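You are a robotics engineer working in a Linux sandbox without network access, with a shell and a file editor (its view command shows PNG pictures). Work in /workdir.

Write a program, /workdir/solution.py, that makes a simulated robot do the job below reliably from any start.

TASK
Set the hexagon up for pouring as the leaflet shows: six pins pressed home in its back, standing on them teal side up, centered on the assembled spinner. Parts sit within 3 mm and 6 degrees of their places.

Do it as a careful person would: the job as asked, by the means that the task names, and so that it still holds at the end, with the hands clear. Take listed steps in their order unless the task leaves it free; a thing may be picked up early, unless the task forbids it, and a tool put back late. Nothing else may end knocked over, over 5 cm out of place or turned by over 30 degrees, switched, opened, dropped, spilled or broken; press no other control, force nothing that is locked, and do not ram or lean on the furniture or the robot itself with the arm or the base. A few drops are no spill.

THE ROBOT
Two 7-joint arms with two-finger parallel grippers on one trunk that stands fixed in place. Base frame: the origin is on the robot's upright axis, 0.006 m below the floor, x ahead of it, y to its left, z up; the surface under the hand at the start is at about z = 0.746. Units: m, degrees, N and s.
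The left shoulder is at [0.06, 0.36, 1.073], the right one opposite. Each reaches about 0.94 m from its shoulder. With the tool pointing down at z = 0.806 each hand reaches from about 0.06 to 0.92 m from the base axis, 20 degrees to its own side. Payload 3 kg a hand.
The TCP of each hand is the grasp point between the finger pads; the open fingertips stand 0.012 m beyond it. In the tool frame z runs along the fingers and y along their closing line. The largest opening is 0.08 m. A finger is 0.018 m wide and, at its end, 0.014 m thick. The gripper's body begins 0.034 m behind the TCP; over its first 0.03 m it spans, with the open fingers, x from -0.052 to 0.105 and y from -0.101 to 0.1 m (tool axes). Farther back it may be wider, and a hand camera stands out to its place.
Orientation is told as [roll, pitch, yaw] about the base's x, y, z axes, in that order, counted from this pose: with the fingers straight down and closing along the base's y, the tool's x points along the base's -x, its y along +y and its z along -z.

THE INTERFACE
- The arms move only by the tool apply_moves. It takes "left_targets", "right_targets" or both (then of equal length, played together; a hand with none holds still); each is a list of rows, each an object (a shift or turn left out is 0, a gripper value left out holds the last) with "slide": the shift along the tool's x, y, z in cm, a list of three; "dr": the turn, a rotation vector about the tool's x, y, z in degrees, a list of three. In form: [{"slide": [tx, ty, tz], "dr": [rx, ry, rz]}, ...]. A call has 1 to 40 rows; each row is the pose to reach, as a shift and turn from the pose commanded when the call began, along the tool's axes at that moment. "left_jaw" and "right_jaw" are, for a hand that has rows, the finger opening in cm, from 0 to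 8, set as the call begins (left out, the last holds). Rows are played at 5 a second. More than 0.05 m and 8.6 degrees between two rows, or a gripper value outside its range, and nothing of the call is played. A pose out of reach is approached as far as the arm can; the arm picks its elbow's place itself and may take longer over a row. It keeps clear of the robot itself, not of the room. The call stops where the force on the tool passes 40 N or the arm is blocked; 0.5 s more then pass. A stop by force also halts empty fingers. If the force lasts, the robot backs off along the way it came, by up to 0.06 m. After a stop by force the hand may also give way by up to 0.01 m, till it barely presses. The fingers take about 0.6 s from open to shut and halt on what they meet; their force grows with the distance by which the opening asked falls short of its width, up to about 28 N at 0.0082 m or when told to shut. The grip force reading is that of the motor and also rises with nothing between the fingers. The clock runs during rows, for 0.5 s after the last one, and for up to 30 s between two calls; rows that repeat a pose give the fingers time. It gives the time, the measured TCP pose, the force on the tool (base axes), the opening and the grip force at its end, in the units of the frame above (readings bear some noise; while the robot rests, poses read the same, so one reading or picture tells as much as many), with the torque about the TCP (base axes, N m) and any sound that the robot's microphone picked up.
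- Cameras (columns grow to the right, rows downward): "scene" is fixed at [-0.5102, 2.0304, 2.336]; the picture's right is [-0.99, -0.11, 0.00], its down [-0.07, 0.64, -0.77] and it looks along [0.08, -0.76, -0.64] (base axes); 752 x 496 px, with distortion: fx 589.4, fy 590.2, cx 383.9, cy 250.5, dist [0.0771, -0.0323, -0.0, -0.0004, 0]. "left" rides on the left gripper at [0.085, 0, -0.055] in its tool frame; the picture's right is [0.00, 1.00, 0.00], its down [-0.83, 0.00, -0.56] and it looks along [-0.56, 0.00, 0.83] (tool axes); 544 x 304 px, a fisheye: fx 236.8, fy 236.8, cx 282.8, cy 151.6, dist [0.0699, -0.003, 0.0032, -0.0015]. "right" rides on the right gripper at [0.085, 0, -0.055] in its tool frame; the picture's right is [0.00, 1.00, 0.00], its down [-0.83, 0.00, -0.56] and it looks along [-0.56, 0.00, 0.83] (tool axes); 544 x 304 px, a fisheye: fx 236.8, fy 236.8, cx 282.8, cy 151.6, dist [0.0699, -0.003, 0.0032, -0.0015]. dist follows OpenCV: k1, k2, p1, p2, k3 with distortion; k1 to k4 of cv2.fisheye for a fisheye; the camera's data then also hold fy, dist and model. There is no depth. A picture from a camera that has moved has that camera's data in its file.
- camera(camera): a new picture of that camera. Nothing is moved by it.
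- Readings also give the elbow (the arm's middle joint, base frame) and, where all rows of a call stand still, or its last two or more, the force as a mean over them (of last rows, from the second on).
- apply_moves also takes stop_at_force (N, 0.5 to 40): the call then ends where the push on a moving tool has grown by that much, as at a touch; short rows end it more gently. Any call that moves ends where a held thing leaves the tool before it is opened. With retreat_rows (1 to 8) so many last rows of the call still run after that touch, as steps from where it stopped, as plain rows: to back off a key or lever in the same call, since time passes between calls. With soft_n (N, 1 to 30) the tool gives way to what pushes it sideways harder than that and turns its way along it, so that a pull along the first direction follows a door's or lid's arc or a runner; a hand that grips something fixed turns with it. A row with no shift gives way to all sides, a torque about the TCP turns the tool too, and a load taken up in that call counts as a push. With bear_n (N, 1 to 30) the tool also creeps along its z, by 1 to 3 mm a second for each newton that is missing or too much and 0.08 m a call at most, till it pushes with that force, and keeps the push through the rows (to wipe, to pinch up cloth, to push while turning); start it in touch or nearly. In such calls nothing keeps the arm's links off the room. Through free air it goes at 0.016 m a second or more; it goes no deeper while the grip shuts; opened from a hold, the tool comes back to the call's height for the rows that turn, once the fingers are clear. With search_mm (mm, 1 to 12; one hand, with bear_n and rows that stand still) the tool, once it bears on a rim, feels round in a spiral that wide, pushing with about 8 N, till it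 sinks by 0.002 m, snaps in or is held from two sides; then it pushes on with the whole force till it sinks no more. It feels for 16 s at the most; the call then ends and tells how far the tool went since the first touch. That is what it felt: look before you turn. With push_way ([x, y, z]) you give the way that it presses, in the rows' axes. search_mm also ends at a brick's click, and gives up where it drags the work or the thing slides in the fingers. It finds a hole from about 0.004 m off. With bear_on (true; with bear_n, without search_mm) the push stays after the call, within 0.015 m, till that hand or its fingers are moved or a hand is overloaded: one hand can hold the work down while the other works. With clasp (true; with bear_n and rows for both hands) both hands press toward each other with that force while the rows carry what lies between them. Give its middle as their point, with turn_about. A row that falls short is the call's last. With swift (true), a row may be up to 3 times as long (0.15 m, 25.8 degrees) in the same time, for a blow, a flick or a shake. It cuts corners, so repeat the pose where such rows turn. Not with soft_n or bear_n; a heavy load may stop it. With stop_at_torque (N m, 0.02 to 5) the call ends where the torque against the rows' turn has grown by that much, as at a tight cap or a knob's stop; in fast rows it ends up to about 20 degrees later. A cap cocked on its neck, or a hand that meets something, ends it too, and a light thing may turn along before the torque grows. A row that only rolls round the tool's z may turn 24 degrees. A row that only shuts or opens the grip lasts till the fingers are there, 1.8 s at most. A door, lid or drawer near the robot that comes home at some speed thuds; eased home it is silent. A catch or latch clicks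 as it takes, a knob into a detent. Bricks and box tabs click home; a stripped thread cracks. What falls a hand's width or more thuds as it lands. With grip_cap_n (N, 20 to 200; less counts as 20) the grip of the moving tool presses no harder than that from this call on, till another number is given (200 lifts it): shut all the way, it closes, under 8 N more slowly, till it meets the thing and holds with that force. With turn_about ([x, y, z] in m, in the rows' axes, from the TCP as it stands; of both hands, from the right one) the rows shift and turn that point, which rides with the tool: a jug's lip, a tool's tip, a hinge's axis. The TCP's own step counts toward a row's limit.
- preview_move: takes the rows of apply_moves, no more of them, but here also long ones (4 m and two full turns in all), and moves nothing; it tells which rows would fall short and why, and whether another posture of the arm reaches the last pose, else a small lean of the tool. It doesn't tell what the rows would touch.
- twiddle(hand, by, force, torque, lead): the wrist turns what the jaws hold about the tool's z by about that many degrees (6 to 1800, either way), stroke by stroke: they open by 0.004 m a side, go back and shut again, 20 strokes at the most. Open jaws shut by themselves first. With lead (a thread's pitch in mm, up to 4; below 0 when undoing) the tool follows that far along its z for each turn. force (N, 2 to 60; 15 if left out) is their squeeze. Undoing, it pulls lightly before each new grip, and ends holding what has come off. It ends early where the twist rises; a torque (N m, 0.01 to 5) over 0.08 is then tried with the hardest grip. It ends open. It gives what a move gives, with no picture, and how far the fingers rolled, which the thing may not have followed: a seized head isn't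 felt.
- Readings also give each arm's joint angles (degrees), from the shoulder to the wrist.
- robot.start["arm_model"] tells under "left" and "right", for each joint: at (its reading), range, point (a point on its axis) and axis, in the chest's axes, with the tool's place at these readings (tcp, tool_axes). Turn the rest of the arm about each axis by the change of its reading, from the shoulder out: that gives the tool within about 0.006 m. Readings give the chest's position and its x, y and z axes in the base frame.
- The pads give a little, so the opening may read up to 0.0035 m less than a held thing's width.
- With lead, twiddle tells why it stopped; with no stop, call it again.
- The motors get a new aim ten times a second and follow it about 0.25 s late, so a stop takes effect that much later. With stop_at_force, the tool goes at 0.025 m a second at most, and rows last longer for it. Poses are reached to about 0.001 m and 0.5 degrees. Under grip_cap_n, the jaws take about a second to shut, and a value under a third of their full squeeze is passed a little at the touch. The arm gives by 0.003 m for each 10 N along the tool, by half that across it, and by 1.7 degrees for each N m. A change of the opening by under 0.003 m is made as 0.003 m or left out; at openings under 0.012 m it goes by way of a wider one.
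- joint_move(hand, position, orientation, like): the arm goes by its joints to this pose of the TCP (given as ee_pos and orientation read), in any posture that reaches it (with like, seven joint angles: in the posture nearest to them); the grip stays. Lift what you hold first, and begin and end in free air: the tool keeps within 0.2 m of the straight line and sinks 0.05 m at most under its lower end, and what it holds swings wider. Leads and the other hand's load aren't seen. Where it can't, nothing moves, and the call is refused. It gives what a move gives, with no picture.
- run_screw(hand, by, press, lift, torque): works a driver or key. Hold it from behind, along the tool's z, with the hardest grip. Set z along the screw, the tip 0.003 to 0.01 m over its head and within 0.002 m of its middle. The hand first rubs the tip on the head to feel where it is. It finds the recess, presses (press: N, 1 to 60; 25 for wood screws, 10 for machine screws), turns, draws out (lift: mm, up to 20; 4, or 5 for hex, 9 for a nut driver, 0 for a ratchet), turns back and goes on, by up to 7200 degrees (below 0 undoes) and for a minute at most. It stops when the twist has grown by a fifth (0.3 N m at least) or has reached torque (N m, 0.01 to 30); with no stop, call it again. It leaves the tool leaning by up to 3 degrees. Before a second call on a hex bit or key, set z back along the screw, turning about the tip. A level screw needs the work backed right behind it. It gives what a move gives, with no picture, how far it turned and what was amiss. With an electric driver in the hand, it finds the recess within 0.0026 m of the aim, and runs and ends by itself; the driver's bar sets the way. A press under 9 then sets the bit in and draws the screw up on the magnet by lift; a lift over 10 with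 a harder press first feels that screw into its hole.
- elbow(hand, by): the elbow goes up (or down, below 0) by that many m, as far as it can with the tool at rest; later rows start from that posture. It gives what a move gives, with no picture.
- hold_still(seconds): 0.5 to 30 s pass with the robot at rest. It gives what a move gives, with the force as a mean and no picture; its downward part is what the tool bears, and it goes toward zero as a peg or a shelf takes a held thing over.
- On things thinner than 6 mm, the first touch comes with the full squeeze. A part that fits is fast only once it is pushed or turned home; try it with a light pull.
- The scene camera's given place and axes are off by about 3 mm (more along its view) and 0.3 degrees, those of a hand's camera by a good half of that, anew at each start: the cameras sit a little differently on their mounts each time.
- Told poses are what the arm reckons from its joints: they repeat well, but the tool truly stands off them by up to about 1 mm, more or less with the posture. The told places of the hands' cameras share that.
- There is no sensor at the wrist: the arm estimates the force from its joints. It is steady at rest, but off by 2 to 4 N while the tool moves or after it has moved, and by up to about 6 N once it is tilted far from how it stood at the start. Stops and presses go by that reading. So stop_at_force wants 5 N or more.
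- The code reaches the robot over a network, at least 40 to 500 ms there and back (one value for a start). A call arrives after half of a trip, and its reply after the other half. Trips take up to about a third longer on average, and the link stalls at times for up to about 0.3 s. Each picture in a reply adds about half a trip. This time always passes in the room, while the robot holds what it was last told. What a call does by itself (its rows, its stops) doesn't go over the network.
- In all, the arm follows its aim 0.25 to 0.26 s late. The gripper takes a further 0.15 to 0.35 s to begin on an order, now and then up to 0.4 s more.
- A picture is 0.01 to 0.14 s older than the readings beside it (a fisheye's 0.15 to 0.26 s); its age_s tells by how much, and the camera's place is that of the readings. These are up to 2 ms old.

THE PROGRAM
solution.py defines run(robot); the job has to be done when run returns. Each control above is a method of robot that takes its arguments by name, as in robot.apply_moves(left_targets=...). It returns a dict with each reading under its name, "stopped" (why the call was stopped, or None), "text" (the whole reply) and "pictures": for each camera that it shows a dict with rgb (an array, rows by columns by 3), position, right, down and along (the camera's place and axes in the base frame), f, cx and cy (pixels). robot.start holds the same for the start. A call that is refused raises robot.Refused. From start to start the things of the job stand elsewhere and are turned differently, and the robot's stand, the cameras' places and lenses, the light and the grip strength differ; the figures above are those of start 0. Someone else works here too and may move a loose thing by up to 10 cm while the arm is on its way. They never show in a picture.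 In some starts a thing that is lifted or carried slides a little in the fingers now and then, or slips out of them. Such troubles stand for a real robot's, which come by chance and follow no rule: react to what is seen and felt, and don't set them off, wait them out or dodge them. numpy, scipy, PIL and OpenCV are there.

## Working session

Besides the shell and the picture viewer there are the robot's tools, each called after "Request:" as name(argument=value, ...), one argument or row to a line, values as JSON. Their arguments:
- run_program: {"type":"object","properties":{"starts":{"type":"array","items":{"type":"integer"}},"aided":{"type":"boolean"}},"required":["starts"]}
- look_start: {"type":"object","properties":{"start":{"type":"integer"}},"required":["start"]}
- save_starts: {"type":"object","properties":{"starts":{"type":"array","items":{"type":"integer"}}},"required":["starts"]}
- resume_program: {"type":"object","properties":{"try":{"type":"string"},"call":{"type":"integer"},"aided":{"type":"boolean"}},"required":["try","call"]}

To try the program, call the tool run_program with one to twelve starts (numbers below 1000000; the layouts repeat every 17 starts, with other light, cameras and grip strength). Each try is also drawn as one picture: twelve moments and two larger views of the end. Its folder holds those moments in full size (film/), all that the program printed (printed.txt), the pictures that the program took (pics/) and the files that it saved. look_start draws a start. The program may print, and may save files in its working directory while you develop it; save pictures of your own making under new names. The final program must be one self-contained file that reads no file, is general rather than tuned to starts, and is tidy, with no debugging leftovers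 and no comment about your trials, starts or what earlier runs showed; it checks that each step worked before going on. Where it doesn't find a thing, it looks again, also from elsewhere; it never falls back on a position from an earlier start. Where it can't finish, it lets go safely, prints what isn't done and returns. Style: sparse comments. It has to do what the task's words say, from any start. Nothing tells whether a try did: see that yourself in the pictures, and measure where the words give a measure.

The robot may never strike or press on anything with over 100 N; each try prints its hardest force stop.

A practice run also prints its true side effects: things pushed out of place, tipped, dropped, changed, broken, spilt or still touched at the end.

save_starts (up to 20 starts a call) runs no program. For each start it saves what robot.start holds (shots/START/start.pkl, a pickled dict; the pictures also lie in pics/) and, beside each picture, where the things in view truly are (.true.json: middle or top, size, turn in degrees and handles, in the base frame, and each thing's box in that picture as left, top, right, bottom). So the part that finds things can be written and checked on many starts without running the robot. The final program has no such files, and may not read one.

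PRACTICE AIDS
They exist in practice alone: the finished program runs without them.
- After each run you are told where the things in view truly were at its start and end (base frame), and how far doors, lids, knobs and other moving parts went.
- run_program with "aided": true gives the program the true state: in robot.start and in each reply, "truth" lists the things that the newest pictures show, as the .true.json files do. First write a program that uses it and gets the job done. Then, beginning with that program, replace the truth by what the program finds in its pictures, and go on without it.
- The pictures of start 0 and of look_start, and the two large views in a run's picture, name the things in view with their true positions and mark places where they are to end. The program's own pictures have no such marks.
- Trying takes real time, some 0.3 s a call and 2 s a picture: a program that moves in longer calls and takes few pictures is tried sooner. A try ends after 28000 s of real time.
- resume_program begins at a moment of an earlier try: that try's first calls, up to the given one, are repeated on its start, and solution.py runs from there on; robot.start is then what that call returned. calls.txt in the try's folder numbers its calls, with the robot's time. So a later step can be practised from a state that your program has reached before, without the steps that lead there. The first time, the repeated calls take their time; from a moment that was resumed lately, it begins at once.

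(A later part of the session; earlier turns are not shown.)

View /workdir/m.png

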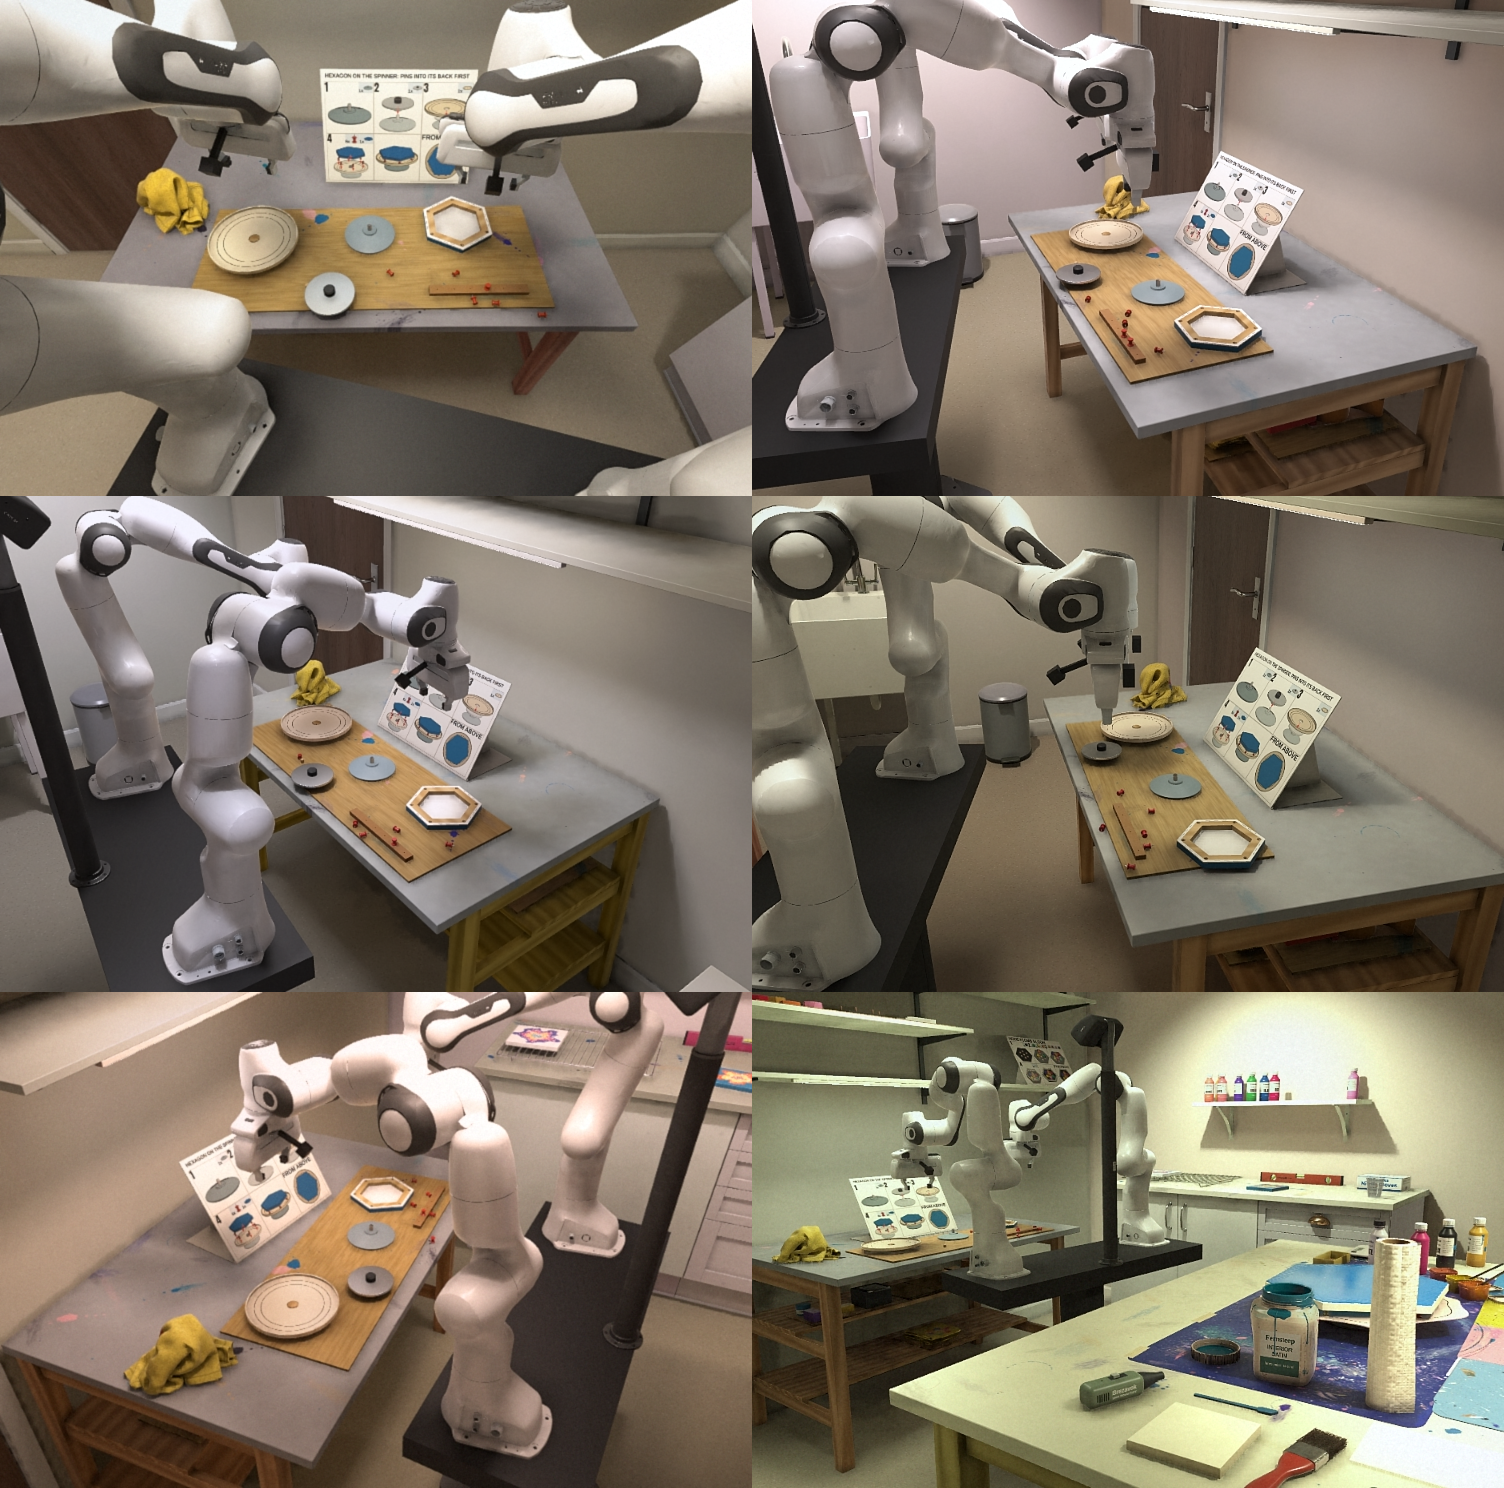

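```bash
mkdir -p /workdir/dev; cd /workdir; cat > dev/base.py <<'E'
import numpy as np, cv2, pickle
from scipy.spatial.transform import Rotation as Rot
R0 = np.diag([-1.0, 1.0, -1.0])
CAM_P = np.array([0.085, 0, -0.055])
def rpy(r,p,y): return Rot.from_euler('xyz',[r,p,y],degrees=True).as_matrix()@R0
def to_rpy(R): return Rot.from_matrix(R@R0.T).as_euler('xyz',degrees=True)
class Bot:
    def __init__(s,robot):
        s.r=robot; s.last=robot.start; s.n=0
    def pose(s,h):
        return np.array(s.last[h+'_ee_pos'],float), rpy(*s.last[h+'_orientation'])
    def move(s,h,p=None,R=None,step=0.03,ang=7,jaw=None,hold=1,**kw):
        p0,Ra=s.pose(h)
        p=p0 if p is None else np.array(p,float); R=Ra if R is None else R
        d=Ra.T@(p-p0); rv=Rot.from_matrix(Ra.T@R).as_rotvec(degrees=True)
        n=int(max(1,np.ceil(np.linalg.norm(d)/step),np.ceil(np.linalg.norm(rv)/ang)))
        rows=[{'slide':list(d*100*k/n),'dr':list(rv*k/n)} for k in range(1,n+1)]
        rows+=[rows[-1]]*hold
        a={h+'_targets':rows[:40]}
        if jaw is not None: a[h+'_jaw']=jaw*100
        s.last=s.r.apply_moves(**a,**kw)
        q,Q=s.pose(h)
        print('move',h,np.round(p,4),'->',q,s.last[h+'_orientation'],'F',s.last[h+'_wrist_force'],'op',s.last[h+'_opening'],s.last['stopped'],'t',s.last['time'])
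        return s.last
    def pic(s,c,name=None):
        r=s.r.camera(camera=c)
        return r['pictures'][c]
E
cat > dev/ex1.py <<'E'
def run(robot):
    b=Bot(robot)
    T={}
    for t in robot.start['truth']:
        T.setdefault(t['name'],[]).append(t)
    print(robot.start['truth'])
    L=np.array([0.91,-0.017,0.879])
    # leaflet
    r=b.move('left',[0.72,0.07,0.98],rpy(0,-30,-27))
    print(r['text']); print(r.keys(), r['pictures'].keys())
    b.pic('left')
    b.move('left',[0.76,0.06,0.99],rpy(0,-25,-27)); b.pic('left')
    b.move('left',[0.79,0.12,0.90],rpy(0,-25,-27)); b.pic('left')
    b.move('left',[0.75,-0.02,0.90],rpy(0,-25,-27)); b.pic('left')
    b.move('left',[0.56,0.02,0.86],rpy(0,0,0)); b.pic('left')
    b.move('left',[0.42,0.054,0.86],rpy(0,0,0)); b.pic('left')
    b.move('left',[0.56,0.313,0.88],rpy(0,0,0)); b.pic('left')
    b.move('right',[0.53,-0.219,0.86],rpy(0,0,0)); b.pic('right')
    b.move('right',[0.376,-0.2,0.82],rpy(0,0,0)); b.pic('right')
    b.move('right',[0.383,-0.323,0.80],rpy(0,0,0)); b.pic('right')
    b.move('right',[0.383,-0.323,0.78],rpy(0,0,0)); b.pic('right')
    b.pic('scene')
E
cat dev/base.py dev/ex1.py > solution.py
```

```text
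(no output)
```

Request:
run_program(
  starts=[0],
  aided=true,
)

```text
start 0: the program ran to its end; ended at 23 s after 23 calls; force stops 0; side effects: none; picture: runs/003_start0/film.png
truly, at the start (base frame, m): spinner foot middle [0.563, 0.016, 0.774], turned -97.0 degrees; small turntable disc middle [0.417, 0.054, 0.775], turned 82.0 degrees; round drip platter middle [0.599, 0.313, 0.775], turned -97.0 degrees; small hexagon panel middle [0.549, -0.219, 0.762], turned -150.0 degrees; jumbo pin middle [0.337, -0.095, 0.753], turned 180.0 degrees; jumbo pin middle [0.328, -0.141, 0.753], turned -95.0 degrees; jumbo pin middle [0.376, -0.2, 0.769], turned 83.0 degrees; jumbo pin middle [0.341, -0.234, 0.761], turned 128.0 degrees; jumbo pin middle [0.383, -0.323, 0.761], turned -145.0 degrees; jumbo pin middle [0.414, -0.373, 0.761], turned -145.0 degrees; spinner kit board middle [0.524, 0.021, 0.761], turned -97.0 degrees; spinner leaflet middle [0.91, -0.017, 0.879], turned -117.0 degrees
truly, at the end (base frame, m): spinner foot middle [0.563, 0.016, 0.774], turned -97.0 degrees; small turntable disc middle [0.417, 0.054, 0.775], turned 82.0 degrees; round drip platter middle [0.599, 0.313, 0.775], turned -97.0 degrees; small hexagon panel middle [0.549, -0.219, 0.762], turned -150.0 degrees; jumbo pin middle [0.328, -0.141, 0.753], turned -95.0 degrees; jumbo pin middle [0.376, -0.2, 0.769], turned 83.0 degrees; jumbo pin middle [0.341, -0.234, 0.761], turned 128.0 degrees; jumbo pin middle [0.383, -0.323, 0.761], turned -145.0 degrees; jumbo pin middle [0.414, -0.373, 0.761], turned -145.0 degrees; spinner kit board middle [0.524, 0.021, 0.761], turned -97.0 degrees; rumpled yellow t-shirt middle [0.765, 0.547, 0.783],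 its own corners (two of the hem, then the upper outer ends) [[0.775, 0.626, 0.748], [0.777, 0.553, 0.748], [0.668, 0.511, 0.748], [0.854, 0.592, 0.748]], the middle of its top edge [0.743, 0.467, 0.751], 19% lying open
 [0.746, 1.012]}]
move left [0.72 0.07 0.98] -> [0.7203 0.0708 0.9797] [0.1, -29.8, -27.1] F [0.5, -2.1, -1.1] op 0.08 None t 2.4
time: 2.4
left_ee_pos: [0.7203, 0.0708, 0.9797]
left_orientation: [0.1, -29.8, -27.1]
left_wrist_force: [0.5, -2.1, -1.1]
left_ft_torque: [0.21, 0.08, 0.11]
left_opening: 0.08
left_gripper_force: 0.0
left_joint angles: [14.6, 25.4, 9.2, 109.0, -5.1, 16.2, -0.7]
left_elbow: [0.259, 0.2939, 1.324]
right_ee_pos: [0.4757, -0.3063, 1.0738]
right_orientation: [0.0, -0.1, 0.1]
right_wrist_force: [-0.3, -2.7, -0.7]
right_ft_torque: [0.28, 0.02, -0.11]
right_opening: 0.08
right_gripper_force: 0.1
right_joint angles: [2.3, -22.5, 4.8, 141.7, 2.0, 60.7, 5.6]
right_elbow: [0.0149, -0.355, 1.3958]
left joints allow a turn about the tool's z of: [240.0, -160.0]
chest position: [-0.0001, 0.0001, 1.0729]
chest axes: [[1.0, 0.0, 0.0], [0.0, 1.0, 0.0], [0.0, 0.0, 1.0]]
dict_keys(['stopped', 'text', 'time', 'left_ee_pos', 'left_orientation', 'left_wrist_force', 'left_ft_torque', 'left_opening', 'left_gripper_force', 'left_joint angles', 'left_elbow', 'right_ee_pos', 'right_orientation', 'right_wrist_force', 'right_ft_torque', 'right_opening', 'right_gripper_force', 'right_joint angles', 'right_elbow', "left joints allow a turn about the tool's z of", 'chest position', 'chest axes', 'truth', 'pictures']) dict_keys([])
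move left [0.76 0.06 0.99] -> [0.7591 0.0601 0.9906] [-0.3, -25.1, -26.9] F [-0.1, -0.7, 0.5] op 0.08 None t 3.8
move left [0.79 0.12 0.9 ] -> [0.7907 0.1194 0.9003] [0.2, -24.8, -27.2] F [-0.1, -1.3, -1.6] op 0.08 None t 5.6
move left [ 0.75 -0.02  0.9 ] -> [ 0.7506 -0.0196  0.8998] [0.1, -25.2, -27.0] F [0.4, -0.6, 0.3] op 0.08 None t 7.5
move left [0.56 0.02 0.86] -> [0.5593 0.0194 0.8602] [-0.3, -0.4, 0.3] F [2.4, 0.2, -0.3] op 0.08 None t 9.9
move left [0.42  0.054 0.86 ] -> [0.4207 0.0537 0.8607] [0.3, 0.3, -0.3] F [1.5, -0.9, -2.2] op 0.08 None t 11.9
move left [0.56  0.313 0.88 ] -> [0.5593 0.3131 0.8798] [0.1, 0.0, 0.0] F [0.8, -0.3, -1.4] op 0.08 None t 14.9
move right [ 0.53  -0.219  0.86 ] -> [ 0.5298 -0.2193  0.8599] [0.0, 0.0, 0.1] F [1.2, -1.9, -0.1] op 0.08 None t 17.4
move right [ 0.376 -0.2    0.82 ] -> [ 0.3752 -0.1998  0.8203] [0.0, -0.1, 0.1] F [3.7, 1.1, 0.5] op 0.08 None t 19.6
move right [ 0.383 -0.323  0.8  ] -> [ 0.3827 -0.3228  0.7996] [0.0, 0.0, -0.3] F [0.0, -0.2, -0.4] op 0.08 None t 21.6
move right [ 0.383 -0.323  0.78 ] -> [ 0.3829 -0.3233  0.7798] [0.0, 0.0, 0.2] F [1.2, -1.9, 1.6] op 0.08 None t 22.8
```

```bash
cd /workdir; ls -R runs/003_start0; cat runs/003_start0/calls.txt; cat > dev/mont.py <<'E'
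import sys
from PIL import Image
# usage: mont.py out cols scale files...
out,cols,sc=sys.argv[1],int(sys.argv[2]),float(sys.argv[3]); fs=sys.argv[4:]
ims=[Image.open(f).convert('RGB') for f in fs]
ims=[i.resize((int(i.width*sc),int(i.height*sc)),Image.BICUBIC) for i in ims]
w=max(i.width for i in ims);h=max(i.height for i in ims)
m=Image.new('RGB',(w*cols,h*((len(ims)+cols-1)//cols)))
for k,i in enumerate(ims): m.paste(i,(w*(k%cols),h*(k//cols)))
m.save(out)
E
```

```text
runs/003_start0:
calls.txt
film
film.png
pics
printed.txt
solution.py

runs/003_start0/film:
00_0s.png
01_6s.png
02_6s.png
03_12s.png
04_12s.png
05_17s.png
06_17s.png
07_23s.png
08_23s.png
09_23s.png
10_23s.png
11_23s.png

runs/003_start0/pics:
000_left.json
000_left.png
000_right.json
000_right.png
000_scene.json
000_scene.png
002_left.json
002_left.png
004_left.json
004_left.png
007_left.json
007_left.png
009_left.json
009_left.png
011_left.json
011_left.png
014_left.json
014_left.png
016_left.json
016_left.png
019_right.json
019_right.png
021_right.json
021_right.png
023_right.json
023_right.png
026_right.json
026_right.png
027_scene.json
027_scene.png
1 2.4 s apply_moves
2 2.5 s camera
3 3.8 s apply_moves
4 3.9 s camera
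5 5.6 s apply_moves
6 5.7 s camera
7 7.5 s apply_moves
8 7.7 s camera
9 9.9 s apply_moves
10 10.0 s camera
11 11.9 s apply_moves
12 12.0 s camera
13 14.9 s apply_moves
14 15.0 s camera
15 17.4 s apply_moves
16 17.5 s camera
17 19.6 s apply_moves
18 19.7 s camera
19 21.6 s apply_moves
20 21.7 s camera
21 22.8 s apply_moves
22 22.9 s camera
23 23.0 s camera
```

```bash
cd /workdir; python3 -c "
from PIL import Image
import glob
fs=sorted(glob.glob('runs/003_start0/pics/*left.png'))[1:5]
m=Image.new('RGB',(1632,1824//2*2))
m=Image.new('RGB',(2176,1216))
for k,f in enumerate(fs): m.paste(Image.open(f).rotate(180).resize((1088,608),Image.BICUBIC),(1088*(k%2),608*(k//2)))
m.save('m.png')
"; P=runs/003_start0/pics; python3 dev/mont.py m2.png 2 1.8 $P/011_left.png $P/014_left.png $P/016_left.png $P/019_right.png $P/021_right.png $P/023_right.png $P/026_right.png
```

```text
(no output)
```

View /workdir/m.png

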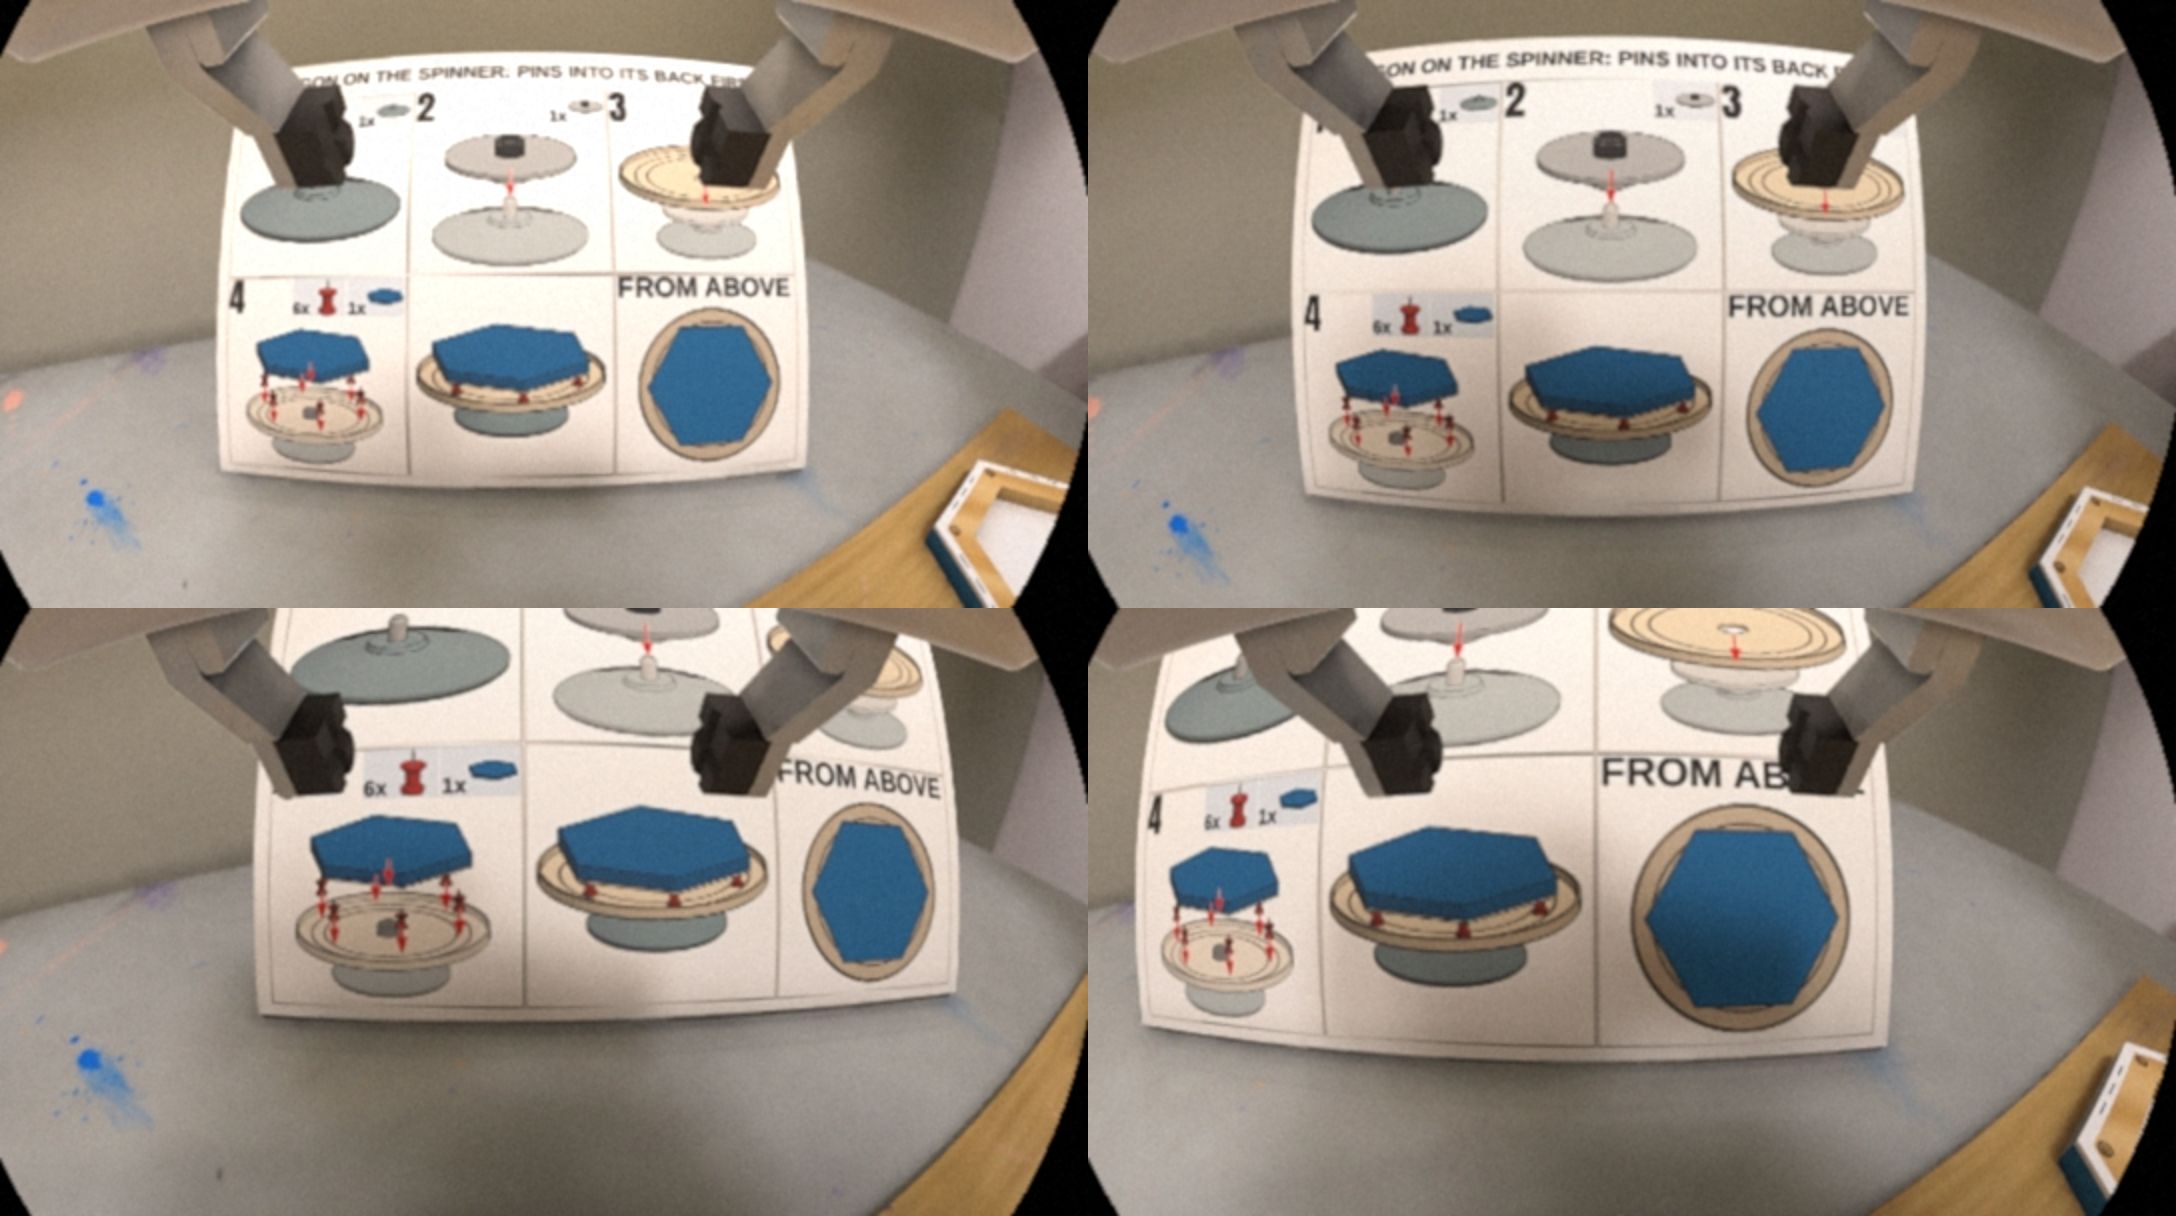

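View /workdir/m2.png

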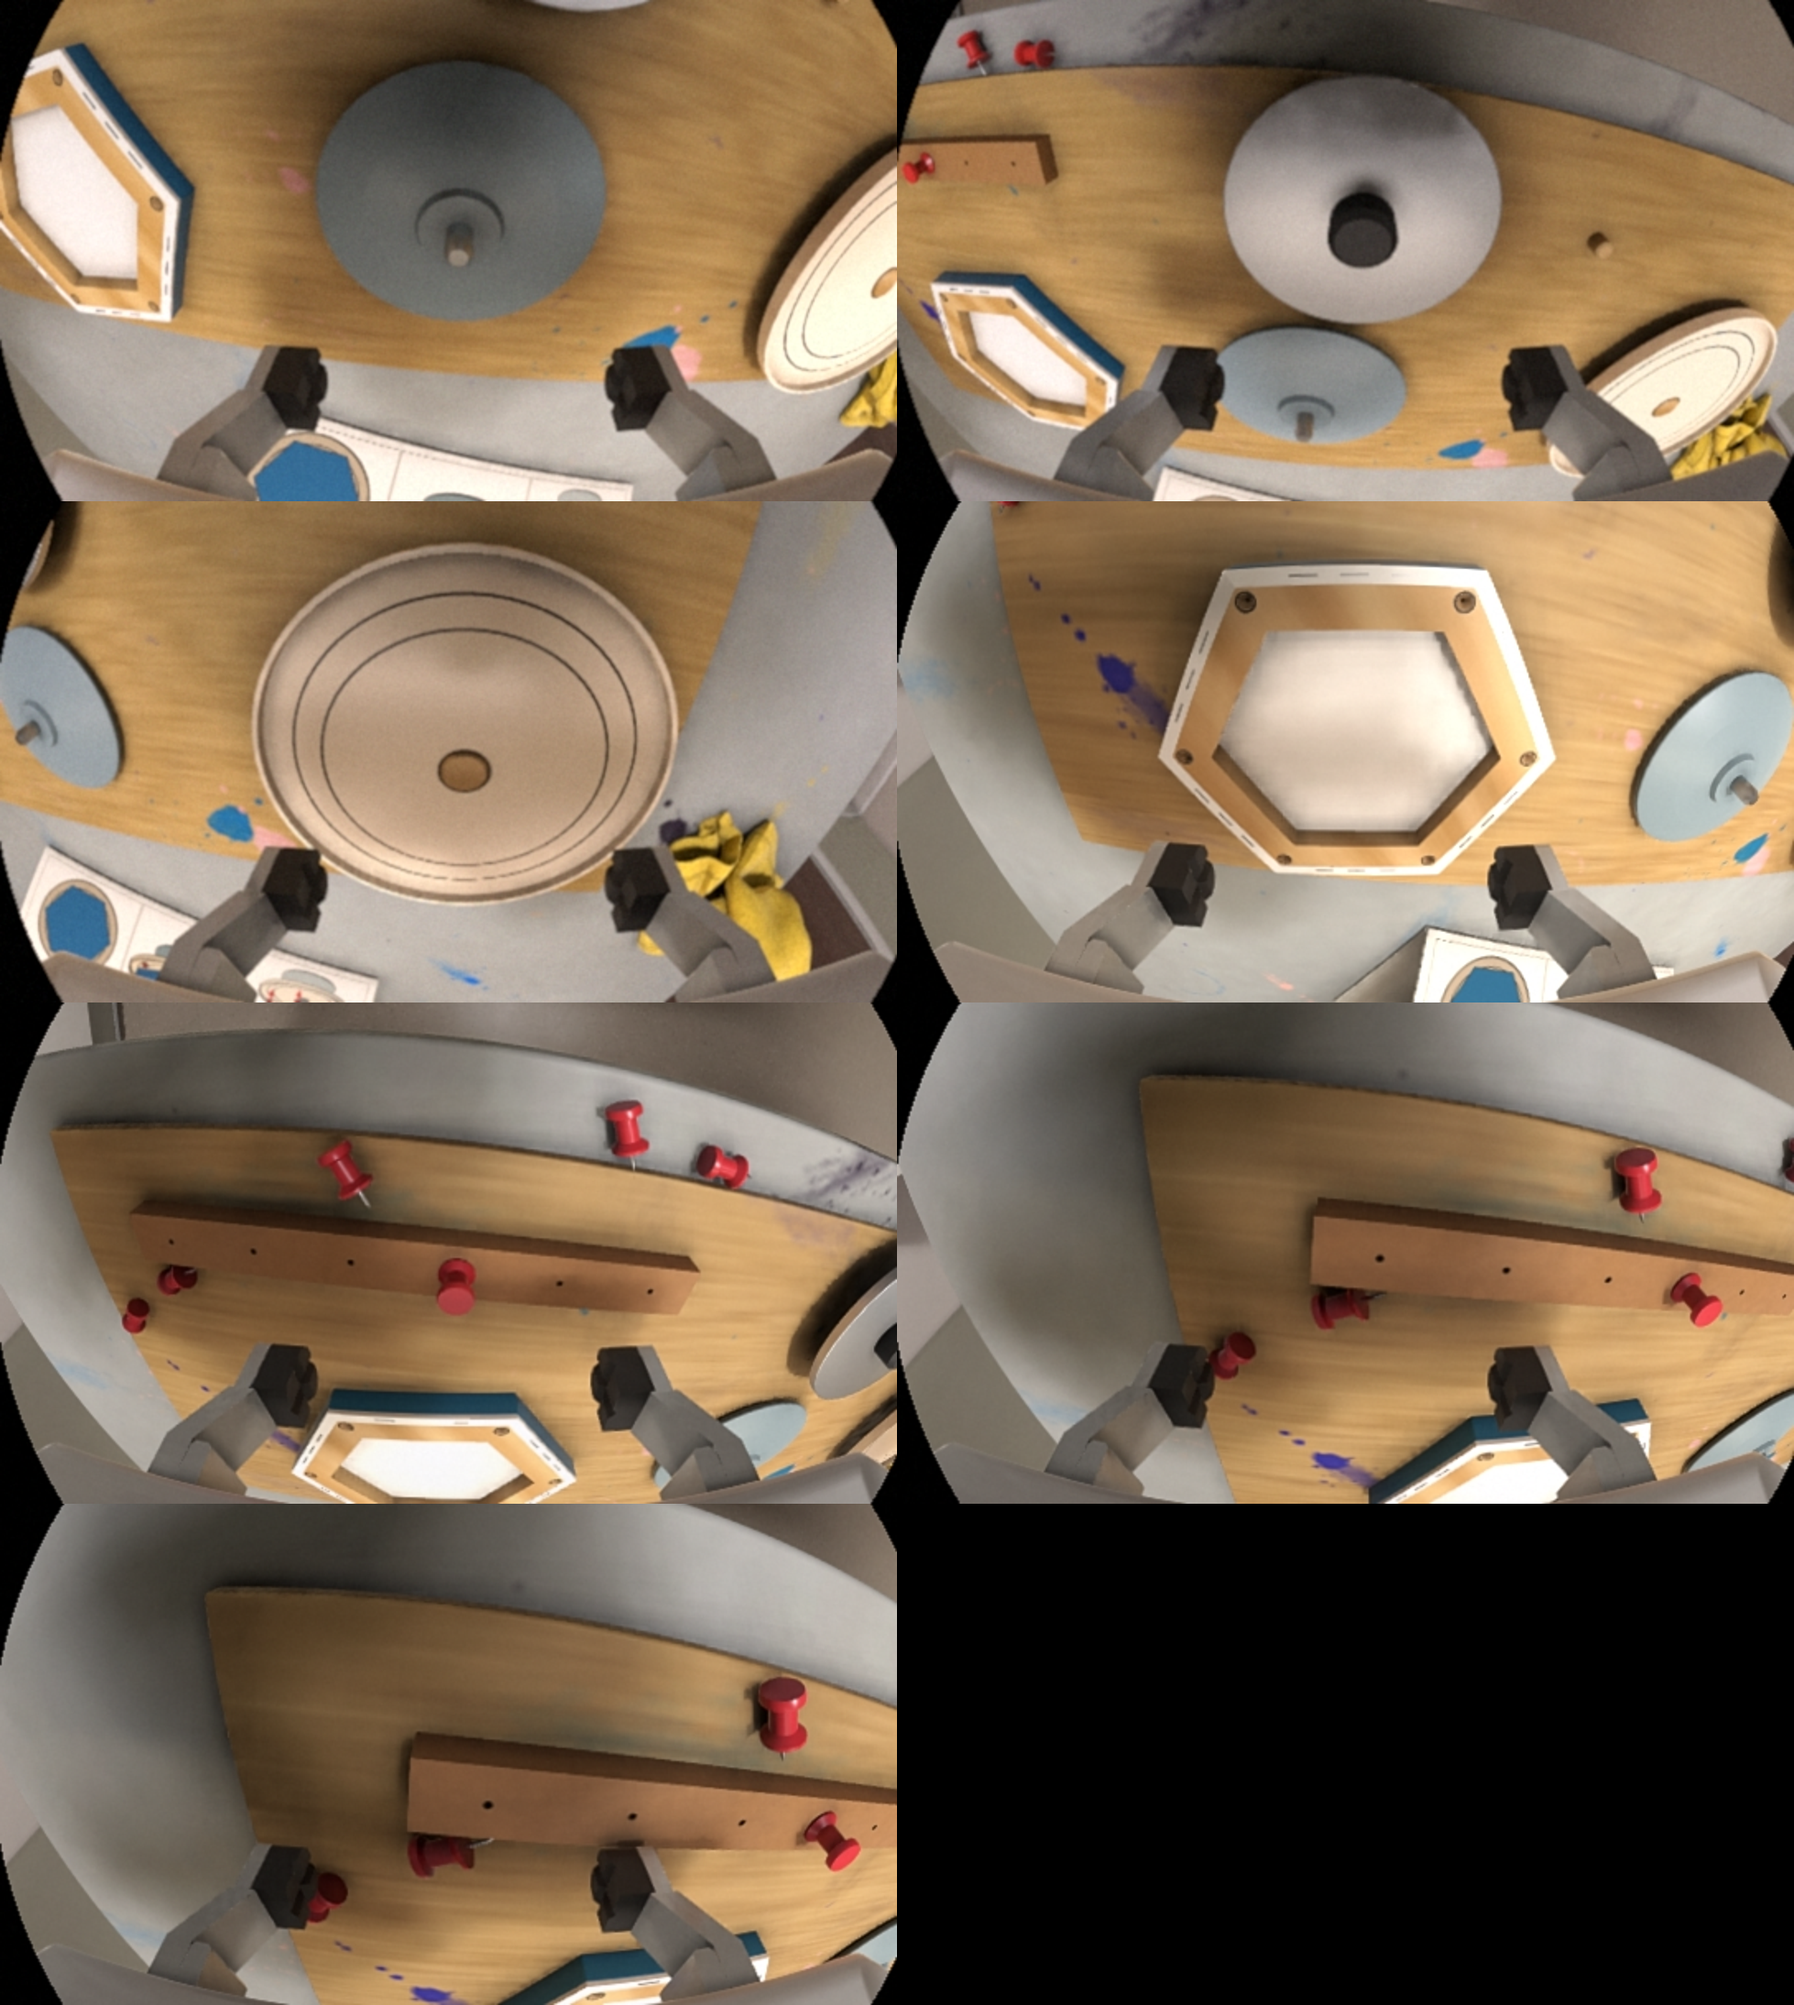

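```bash
cd /workdir; cat >> dev/base.py <<'E'
def unit(v): v=np.array(v,float); return v/np.linalg.norm(v)
def frame(z,x):
    z=unit(z); x=np.array(x,float); x=unit(x-z*(x@z)); return np.column_stack([x,np.cross(z,x),z])
def project(pic,P):
    P=np.atleast_2d(P)-pic['position']; x=P@pic['right']; y=P@pic['down']; z=P@pic['along']
    r=np.hypot(x,y)+1e-12; th=np.arctan2(r,z); k=pic['dist']
    td=th*(1+k[0]*th**2+k[1]*th**4+k[2]*th**6+k[3]*th**8)
    return np.column_stack([pic['cx']+pic['f']*td*x/r,pic['cy']+pic['fy']*td*y/r])
def rays(pic,uv):
    uv=np.atleast_2d(np.array(uv,float)); x=(uv[:,0]-pic['cx'])/pic['f']; y=(uv[:,1]-pic['cy'])/pic['fy']
    td=np.hypot(x,y)+1e-12; k=pic['dist']; th=td.copy()
    for _ in range(8): th=td/(1+k[0]*th**2+k[1]*th**4+k[2]*th**6+k[3]*th**8)
    s=np.sin(th)/td
    return np.outer(x*s,pic['right'])+np.outer(y*s,pic['down'])+np.outer(np.cos(th),pic['along'])
def jm(b,h,p,R,**kw):
    try:
        b.last=b.r.joint_move(hand=h,position=[float(v) for v in p],orientation=[float(v) for v in to_rpy(R)],**kw)
    except b.r.Refused as e:
        print('REFUSED',e); return False
    print('jm',h,np.round(p,4),b.last[h+'_ee_pos'],b.last[h+'_orientation'],b.last[h+'_joint angles'],b.last['stopped'],b.last['time'])
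    return True
def camp(cam,R): return np.array(cam)-R@CAM_P
E
cat > dev/ex2.py <<'E'
def run(robot):
    b=Bot(robot)
    b.move('left',[0.50,0.05,1.0],rpy(0,0,0),jaw=0.014)
    # right camera looks along +y at left hand
    R=frame([0,0.83,0.56],[0,-0.56,0.83])
    R=frame([0,0.83,-0.56],[0,-0.56,-0.83])
    jm(b,'right',camp([0.48,-0.27,1.06],R),R); b.pic('right')
    b.move('right',camp([0.48,-0.2,1.04],R),R); b.pic('right')
    b.move('left',[0.50,0.05,1.0],rpy(0,0,90)); b.pic('right')
    b.move('right',camp([0.5,-0.12,0.99],R),R); b.pic('right')
    b.move('left',[0.50,0.05,1.0],rpy(0,0,90),jaw=0.08,hold=5); b.pic('right')
    b.move('right',camp([0.48,-0.2,1.04],R),R)
    b.move('left',[0.50,0.05,1.0],rpy(0,0,-90),jaw=0.0); b.pic('right'); b.pic('left')
    b.move('right',camp([0.5,-0.09,0.97],R),R); b.pic('right')
    # low views of parts
    b.move('right',camp([0.48,-0.2,1.04],R),R)
    b.move('left',[0.50,0.35,1.1],rpy(0,0,0),jaw=0.08)
    R=frame([0,0.5,-0.866],[0,-0.866,-0.5])
    b.move('right',camp([0.43,-0.13,0.85],R),R); b.pic('right')
    R=frame([0,0.35,-0.94],[0,-0.94,-0.35])
    b.move('right',camp([0.44,-0.13,0.815],R),R); b.pic('right')
    b.move('right',camp([0.44,-0.13,0.95],R),R)
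    b.move('right',camp([0.46,0.15,0.95],R),R)
    R=frame([0,0.5,-0.866],[0,-0.866,-0.5])
    b.move('left',[0.40,0.55,1.1],rpy(0,0,0),jaw=0.08)
    b.move('right',camp([0.46,0.16,0.82],R),R); b.pic('right')
E
cat dev/base.py dev/ex2.py > solution.py
```

```text
(no output)
```

Request:
run_program(
  starts=[0],
)

```text
start 0: the program ran to its end; ended at 44 s after 28 calls; force stops 0; side effects: none; picture: runs/004_start0/film.png
truly, at the start (base frame, m): spinner foot middle [0.563, 0.016, 0.774], turned -97.0 degrees; small turntable disc middle [0.417, 0.054, 0.775], turned 82.0 degrees; round drip platter middle [0.599, 0.313, 0.775], turned -97.0 degrees; small hexagon panel middle [0.549, -0.219, 0.762], turned -150.0 degrees; jumbo pin middle [0.337, -0.095, 0.753], turned 180.0 degrees; jumbo pin middle [0.328, -0.141, 0.753], turned -95.0 degrees; jumbo pin middle [0.376, -0.2, 0.769], turned 83.0 degrees; jumbo pin middle [0.341, -0.234, 0.761], turned 128.0 degrees; jumbo pin middle [0.383, -0.323, 0.761], turned -145.0 degrees; jumbo pin middle [0.414, -0.373, 0.761], turned -145.0 degrees; spinner kit board middle [0.524, 0.021, 0.761], turned -97.0 degrees; spinner leaflet middle [0.91, -0.017, 0.879], turned -117.0 degrees
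truly, at the end (base frame, m): spinner foot middle [0.563, 0.016, 0.774], turned -97.0 degrees; small turntable disc middle [0.431, 0.117, 0.775], turned 82.0 degrees; round drip platter middle [0.599, 0.313, 0.775], turned -97.0 degrees; small hexagon panel middle [0.549, -0.219, 0.762], turned -150.0 degrees; jumbo pin middle [0.337, -0.095, 0.753], turned 180.0 degrees; jumbo pin middle [0.328, -0.141, 0.753], turned -94.0 degrees; jumbo pin middle [0.376, -0.2, 0.769], turned 83.0 degrees; jumbo pin middle [0.341, -0.234, 0.761], turned 128.0 degrees; jumbo pin middle [0.383, -0.323, 0.761], turned -145.0 degrees; spinner kit board middle [0.524, 0.021, 0.761], turned -97.0 degrees
move left [0.5  0.05 1.  ] -> [0.5    0.0501 0.9997] [0.1, 0.1, 0.1] F [0.7, 0.3, -0.5] op 0.014 None t 1.4
jm right [ 0.48   -0.1769  1.0997] [0.4795, -0.1766, 1.0995] [-0.3, -56.1, 90.3] [75.9, -44.5, -62.5, 147.4, 23.1, 40.5, -90.5] None 4.5
move right [ 0.48   -0.1069  1.0797] -> [ 0.4803 -0.1072  1.0795] [0.1, -56.0, 90.0] F [2.2, -3.3, 1.6] op 0.08 None t 6.1
move left [0.5  0.05 1.  ] -> [0.4998 0.0497 1.0003] [-0.1, -0.1, 90.0] F [1.2, -0.3, -2.6] op 0.014 None t 11.9
move right [ 0.5    -0.0269  1.0297] -> [ 0.5008 -0.029   1.029 ] [0.0, -56.4, 90.1] F [2.2, -10.0, 0.9] op 0.08 None t 13.7
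move left [0.5  0.05 1.  ] -> [0.5003 0.0505 1.0004] [0.0, 1.0, 90.2] F [2.3, 10.0, 1.3] op 0.08 None t 15.6
move right [ 0.48   -0.1069  1.0797] -> [ 0.479  -0.1029  1.082 ] [0.5, -55.4, 89.4] F [2.5, -1.3, -0.9] op 0.08 None t 17.6
move left [0.5  0.05 1.  ] -> [0.5002 0.05   1.    ] [0.1, 0.1, -90.3] F [0.1, -1.1, 0.4] op 0.0 None t 23.6
move right [0.5    0.0031 1.0097] -> [0.5    0.003  1.0098] [0.0, -55.6, 89.8] F [0.9, -1.6, 1.1] op 0.08 None t 25.7
move right [ 0.48   -0.1069  1.0797] -> [ 0.4804 -0.1071  1.0785] [0.1, -56.0, 90.0] F [3.6, 0.6, 1.2] op 0.08 None t 27.7
move left [0.5  0.35 1.1 ] -> [0.4997 0.3506 1.1001] [0.1, 0.2, 0.2] F [-0.5, 0.2, -2.4] op 0.08 None t 31.2
move right [ 0.43   -0.0289  0.8449] -> [ 0.431  -0.0283  0.8458] [-0.2, -30.3, 90.3] F [2.0, -2.7, 0.0] op 0.08 None t 33.9
move right [ 0.44   -0.0312  0.7931] -> [ 0.4395 -0.0315  0.7923] [0.3, -20.4, 89.4] F [1.2, -2.5, -0.6] op 0.08 None t 36.0
move right [ 0.44   -0.0312  0.9281] -> [ 0.4392 -0.0309  0.9287] [-0.2, -20.5, 90.1] F [2.2, -1.9, -2.0] op 0.08 None t 38.0
move right [0.46   0.2488 0.9281] -> [0.4546 0.1705 0.9275] [-0.4, -20.2, 90.1] F [0.2, -1.2, 1.1] op 0.08 None t 40.4
move left [0.4  0.55 1.1 ] -> [0.4007 0.5505 1.0998] [-0.1, 0.0, -0.1] F [0.0, 0.2, -3.1] op 0.08 None t 42.8
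move right [0.46   0.2611 0.8149] -> [0.4548 0.1716 0.9265] [-0.4, -20.2, 90.2] F [1.3, -0.5, -0.3] op 0.08 None t 43.6
```

```bash
cd /workdir; P=runs/004_start0/pics; ls $P/*.png | tail -n +4; python3 dev/mont.py m.png 3 1.2 $(ls $P/*.png | tail -n +4)
```

```text
runs/004_start0/pics/003_right.png
runs/004_start0/pics/006_right.png
runs/004_start0/pics/009_right.png
runs/004_start0/pics/011_right.png
runs/004_start0/pics/013_right.png
runs/004_start0/pics/018_right.png
runs/004_start0/pics/019_left.png
runs/004_start0/pics/021_right.png
runs/004_start0/pics/026_right.png
runs/004_start0/pics/028_right.png
runs/004_start0/pics/035_right.png
```

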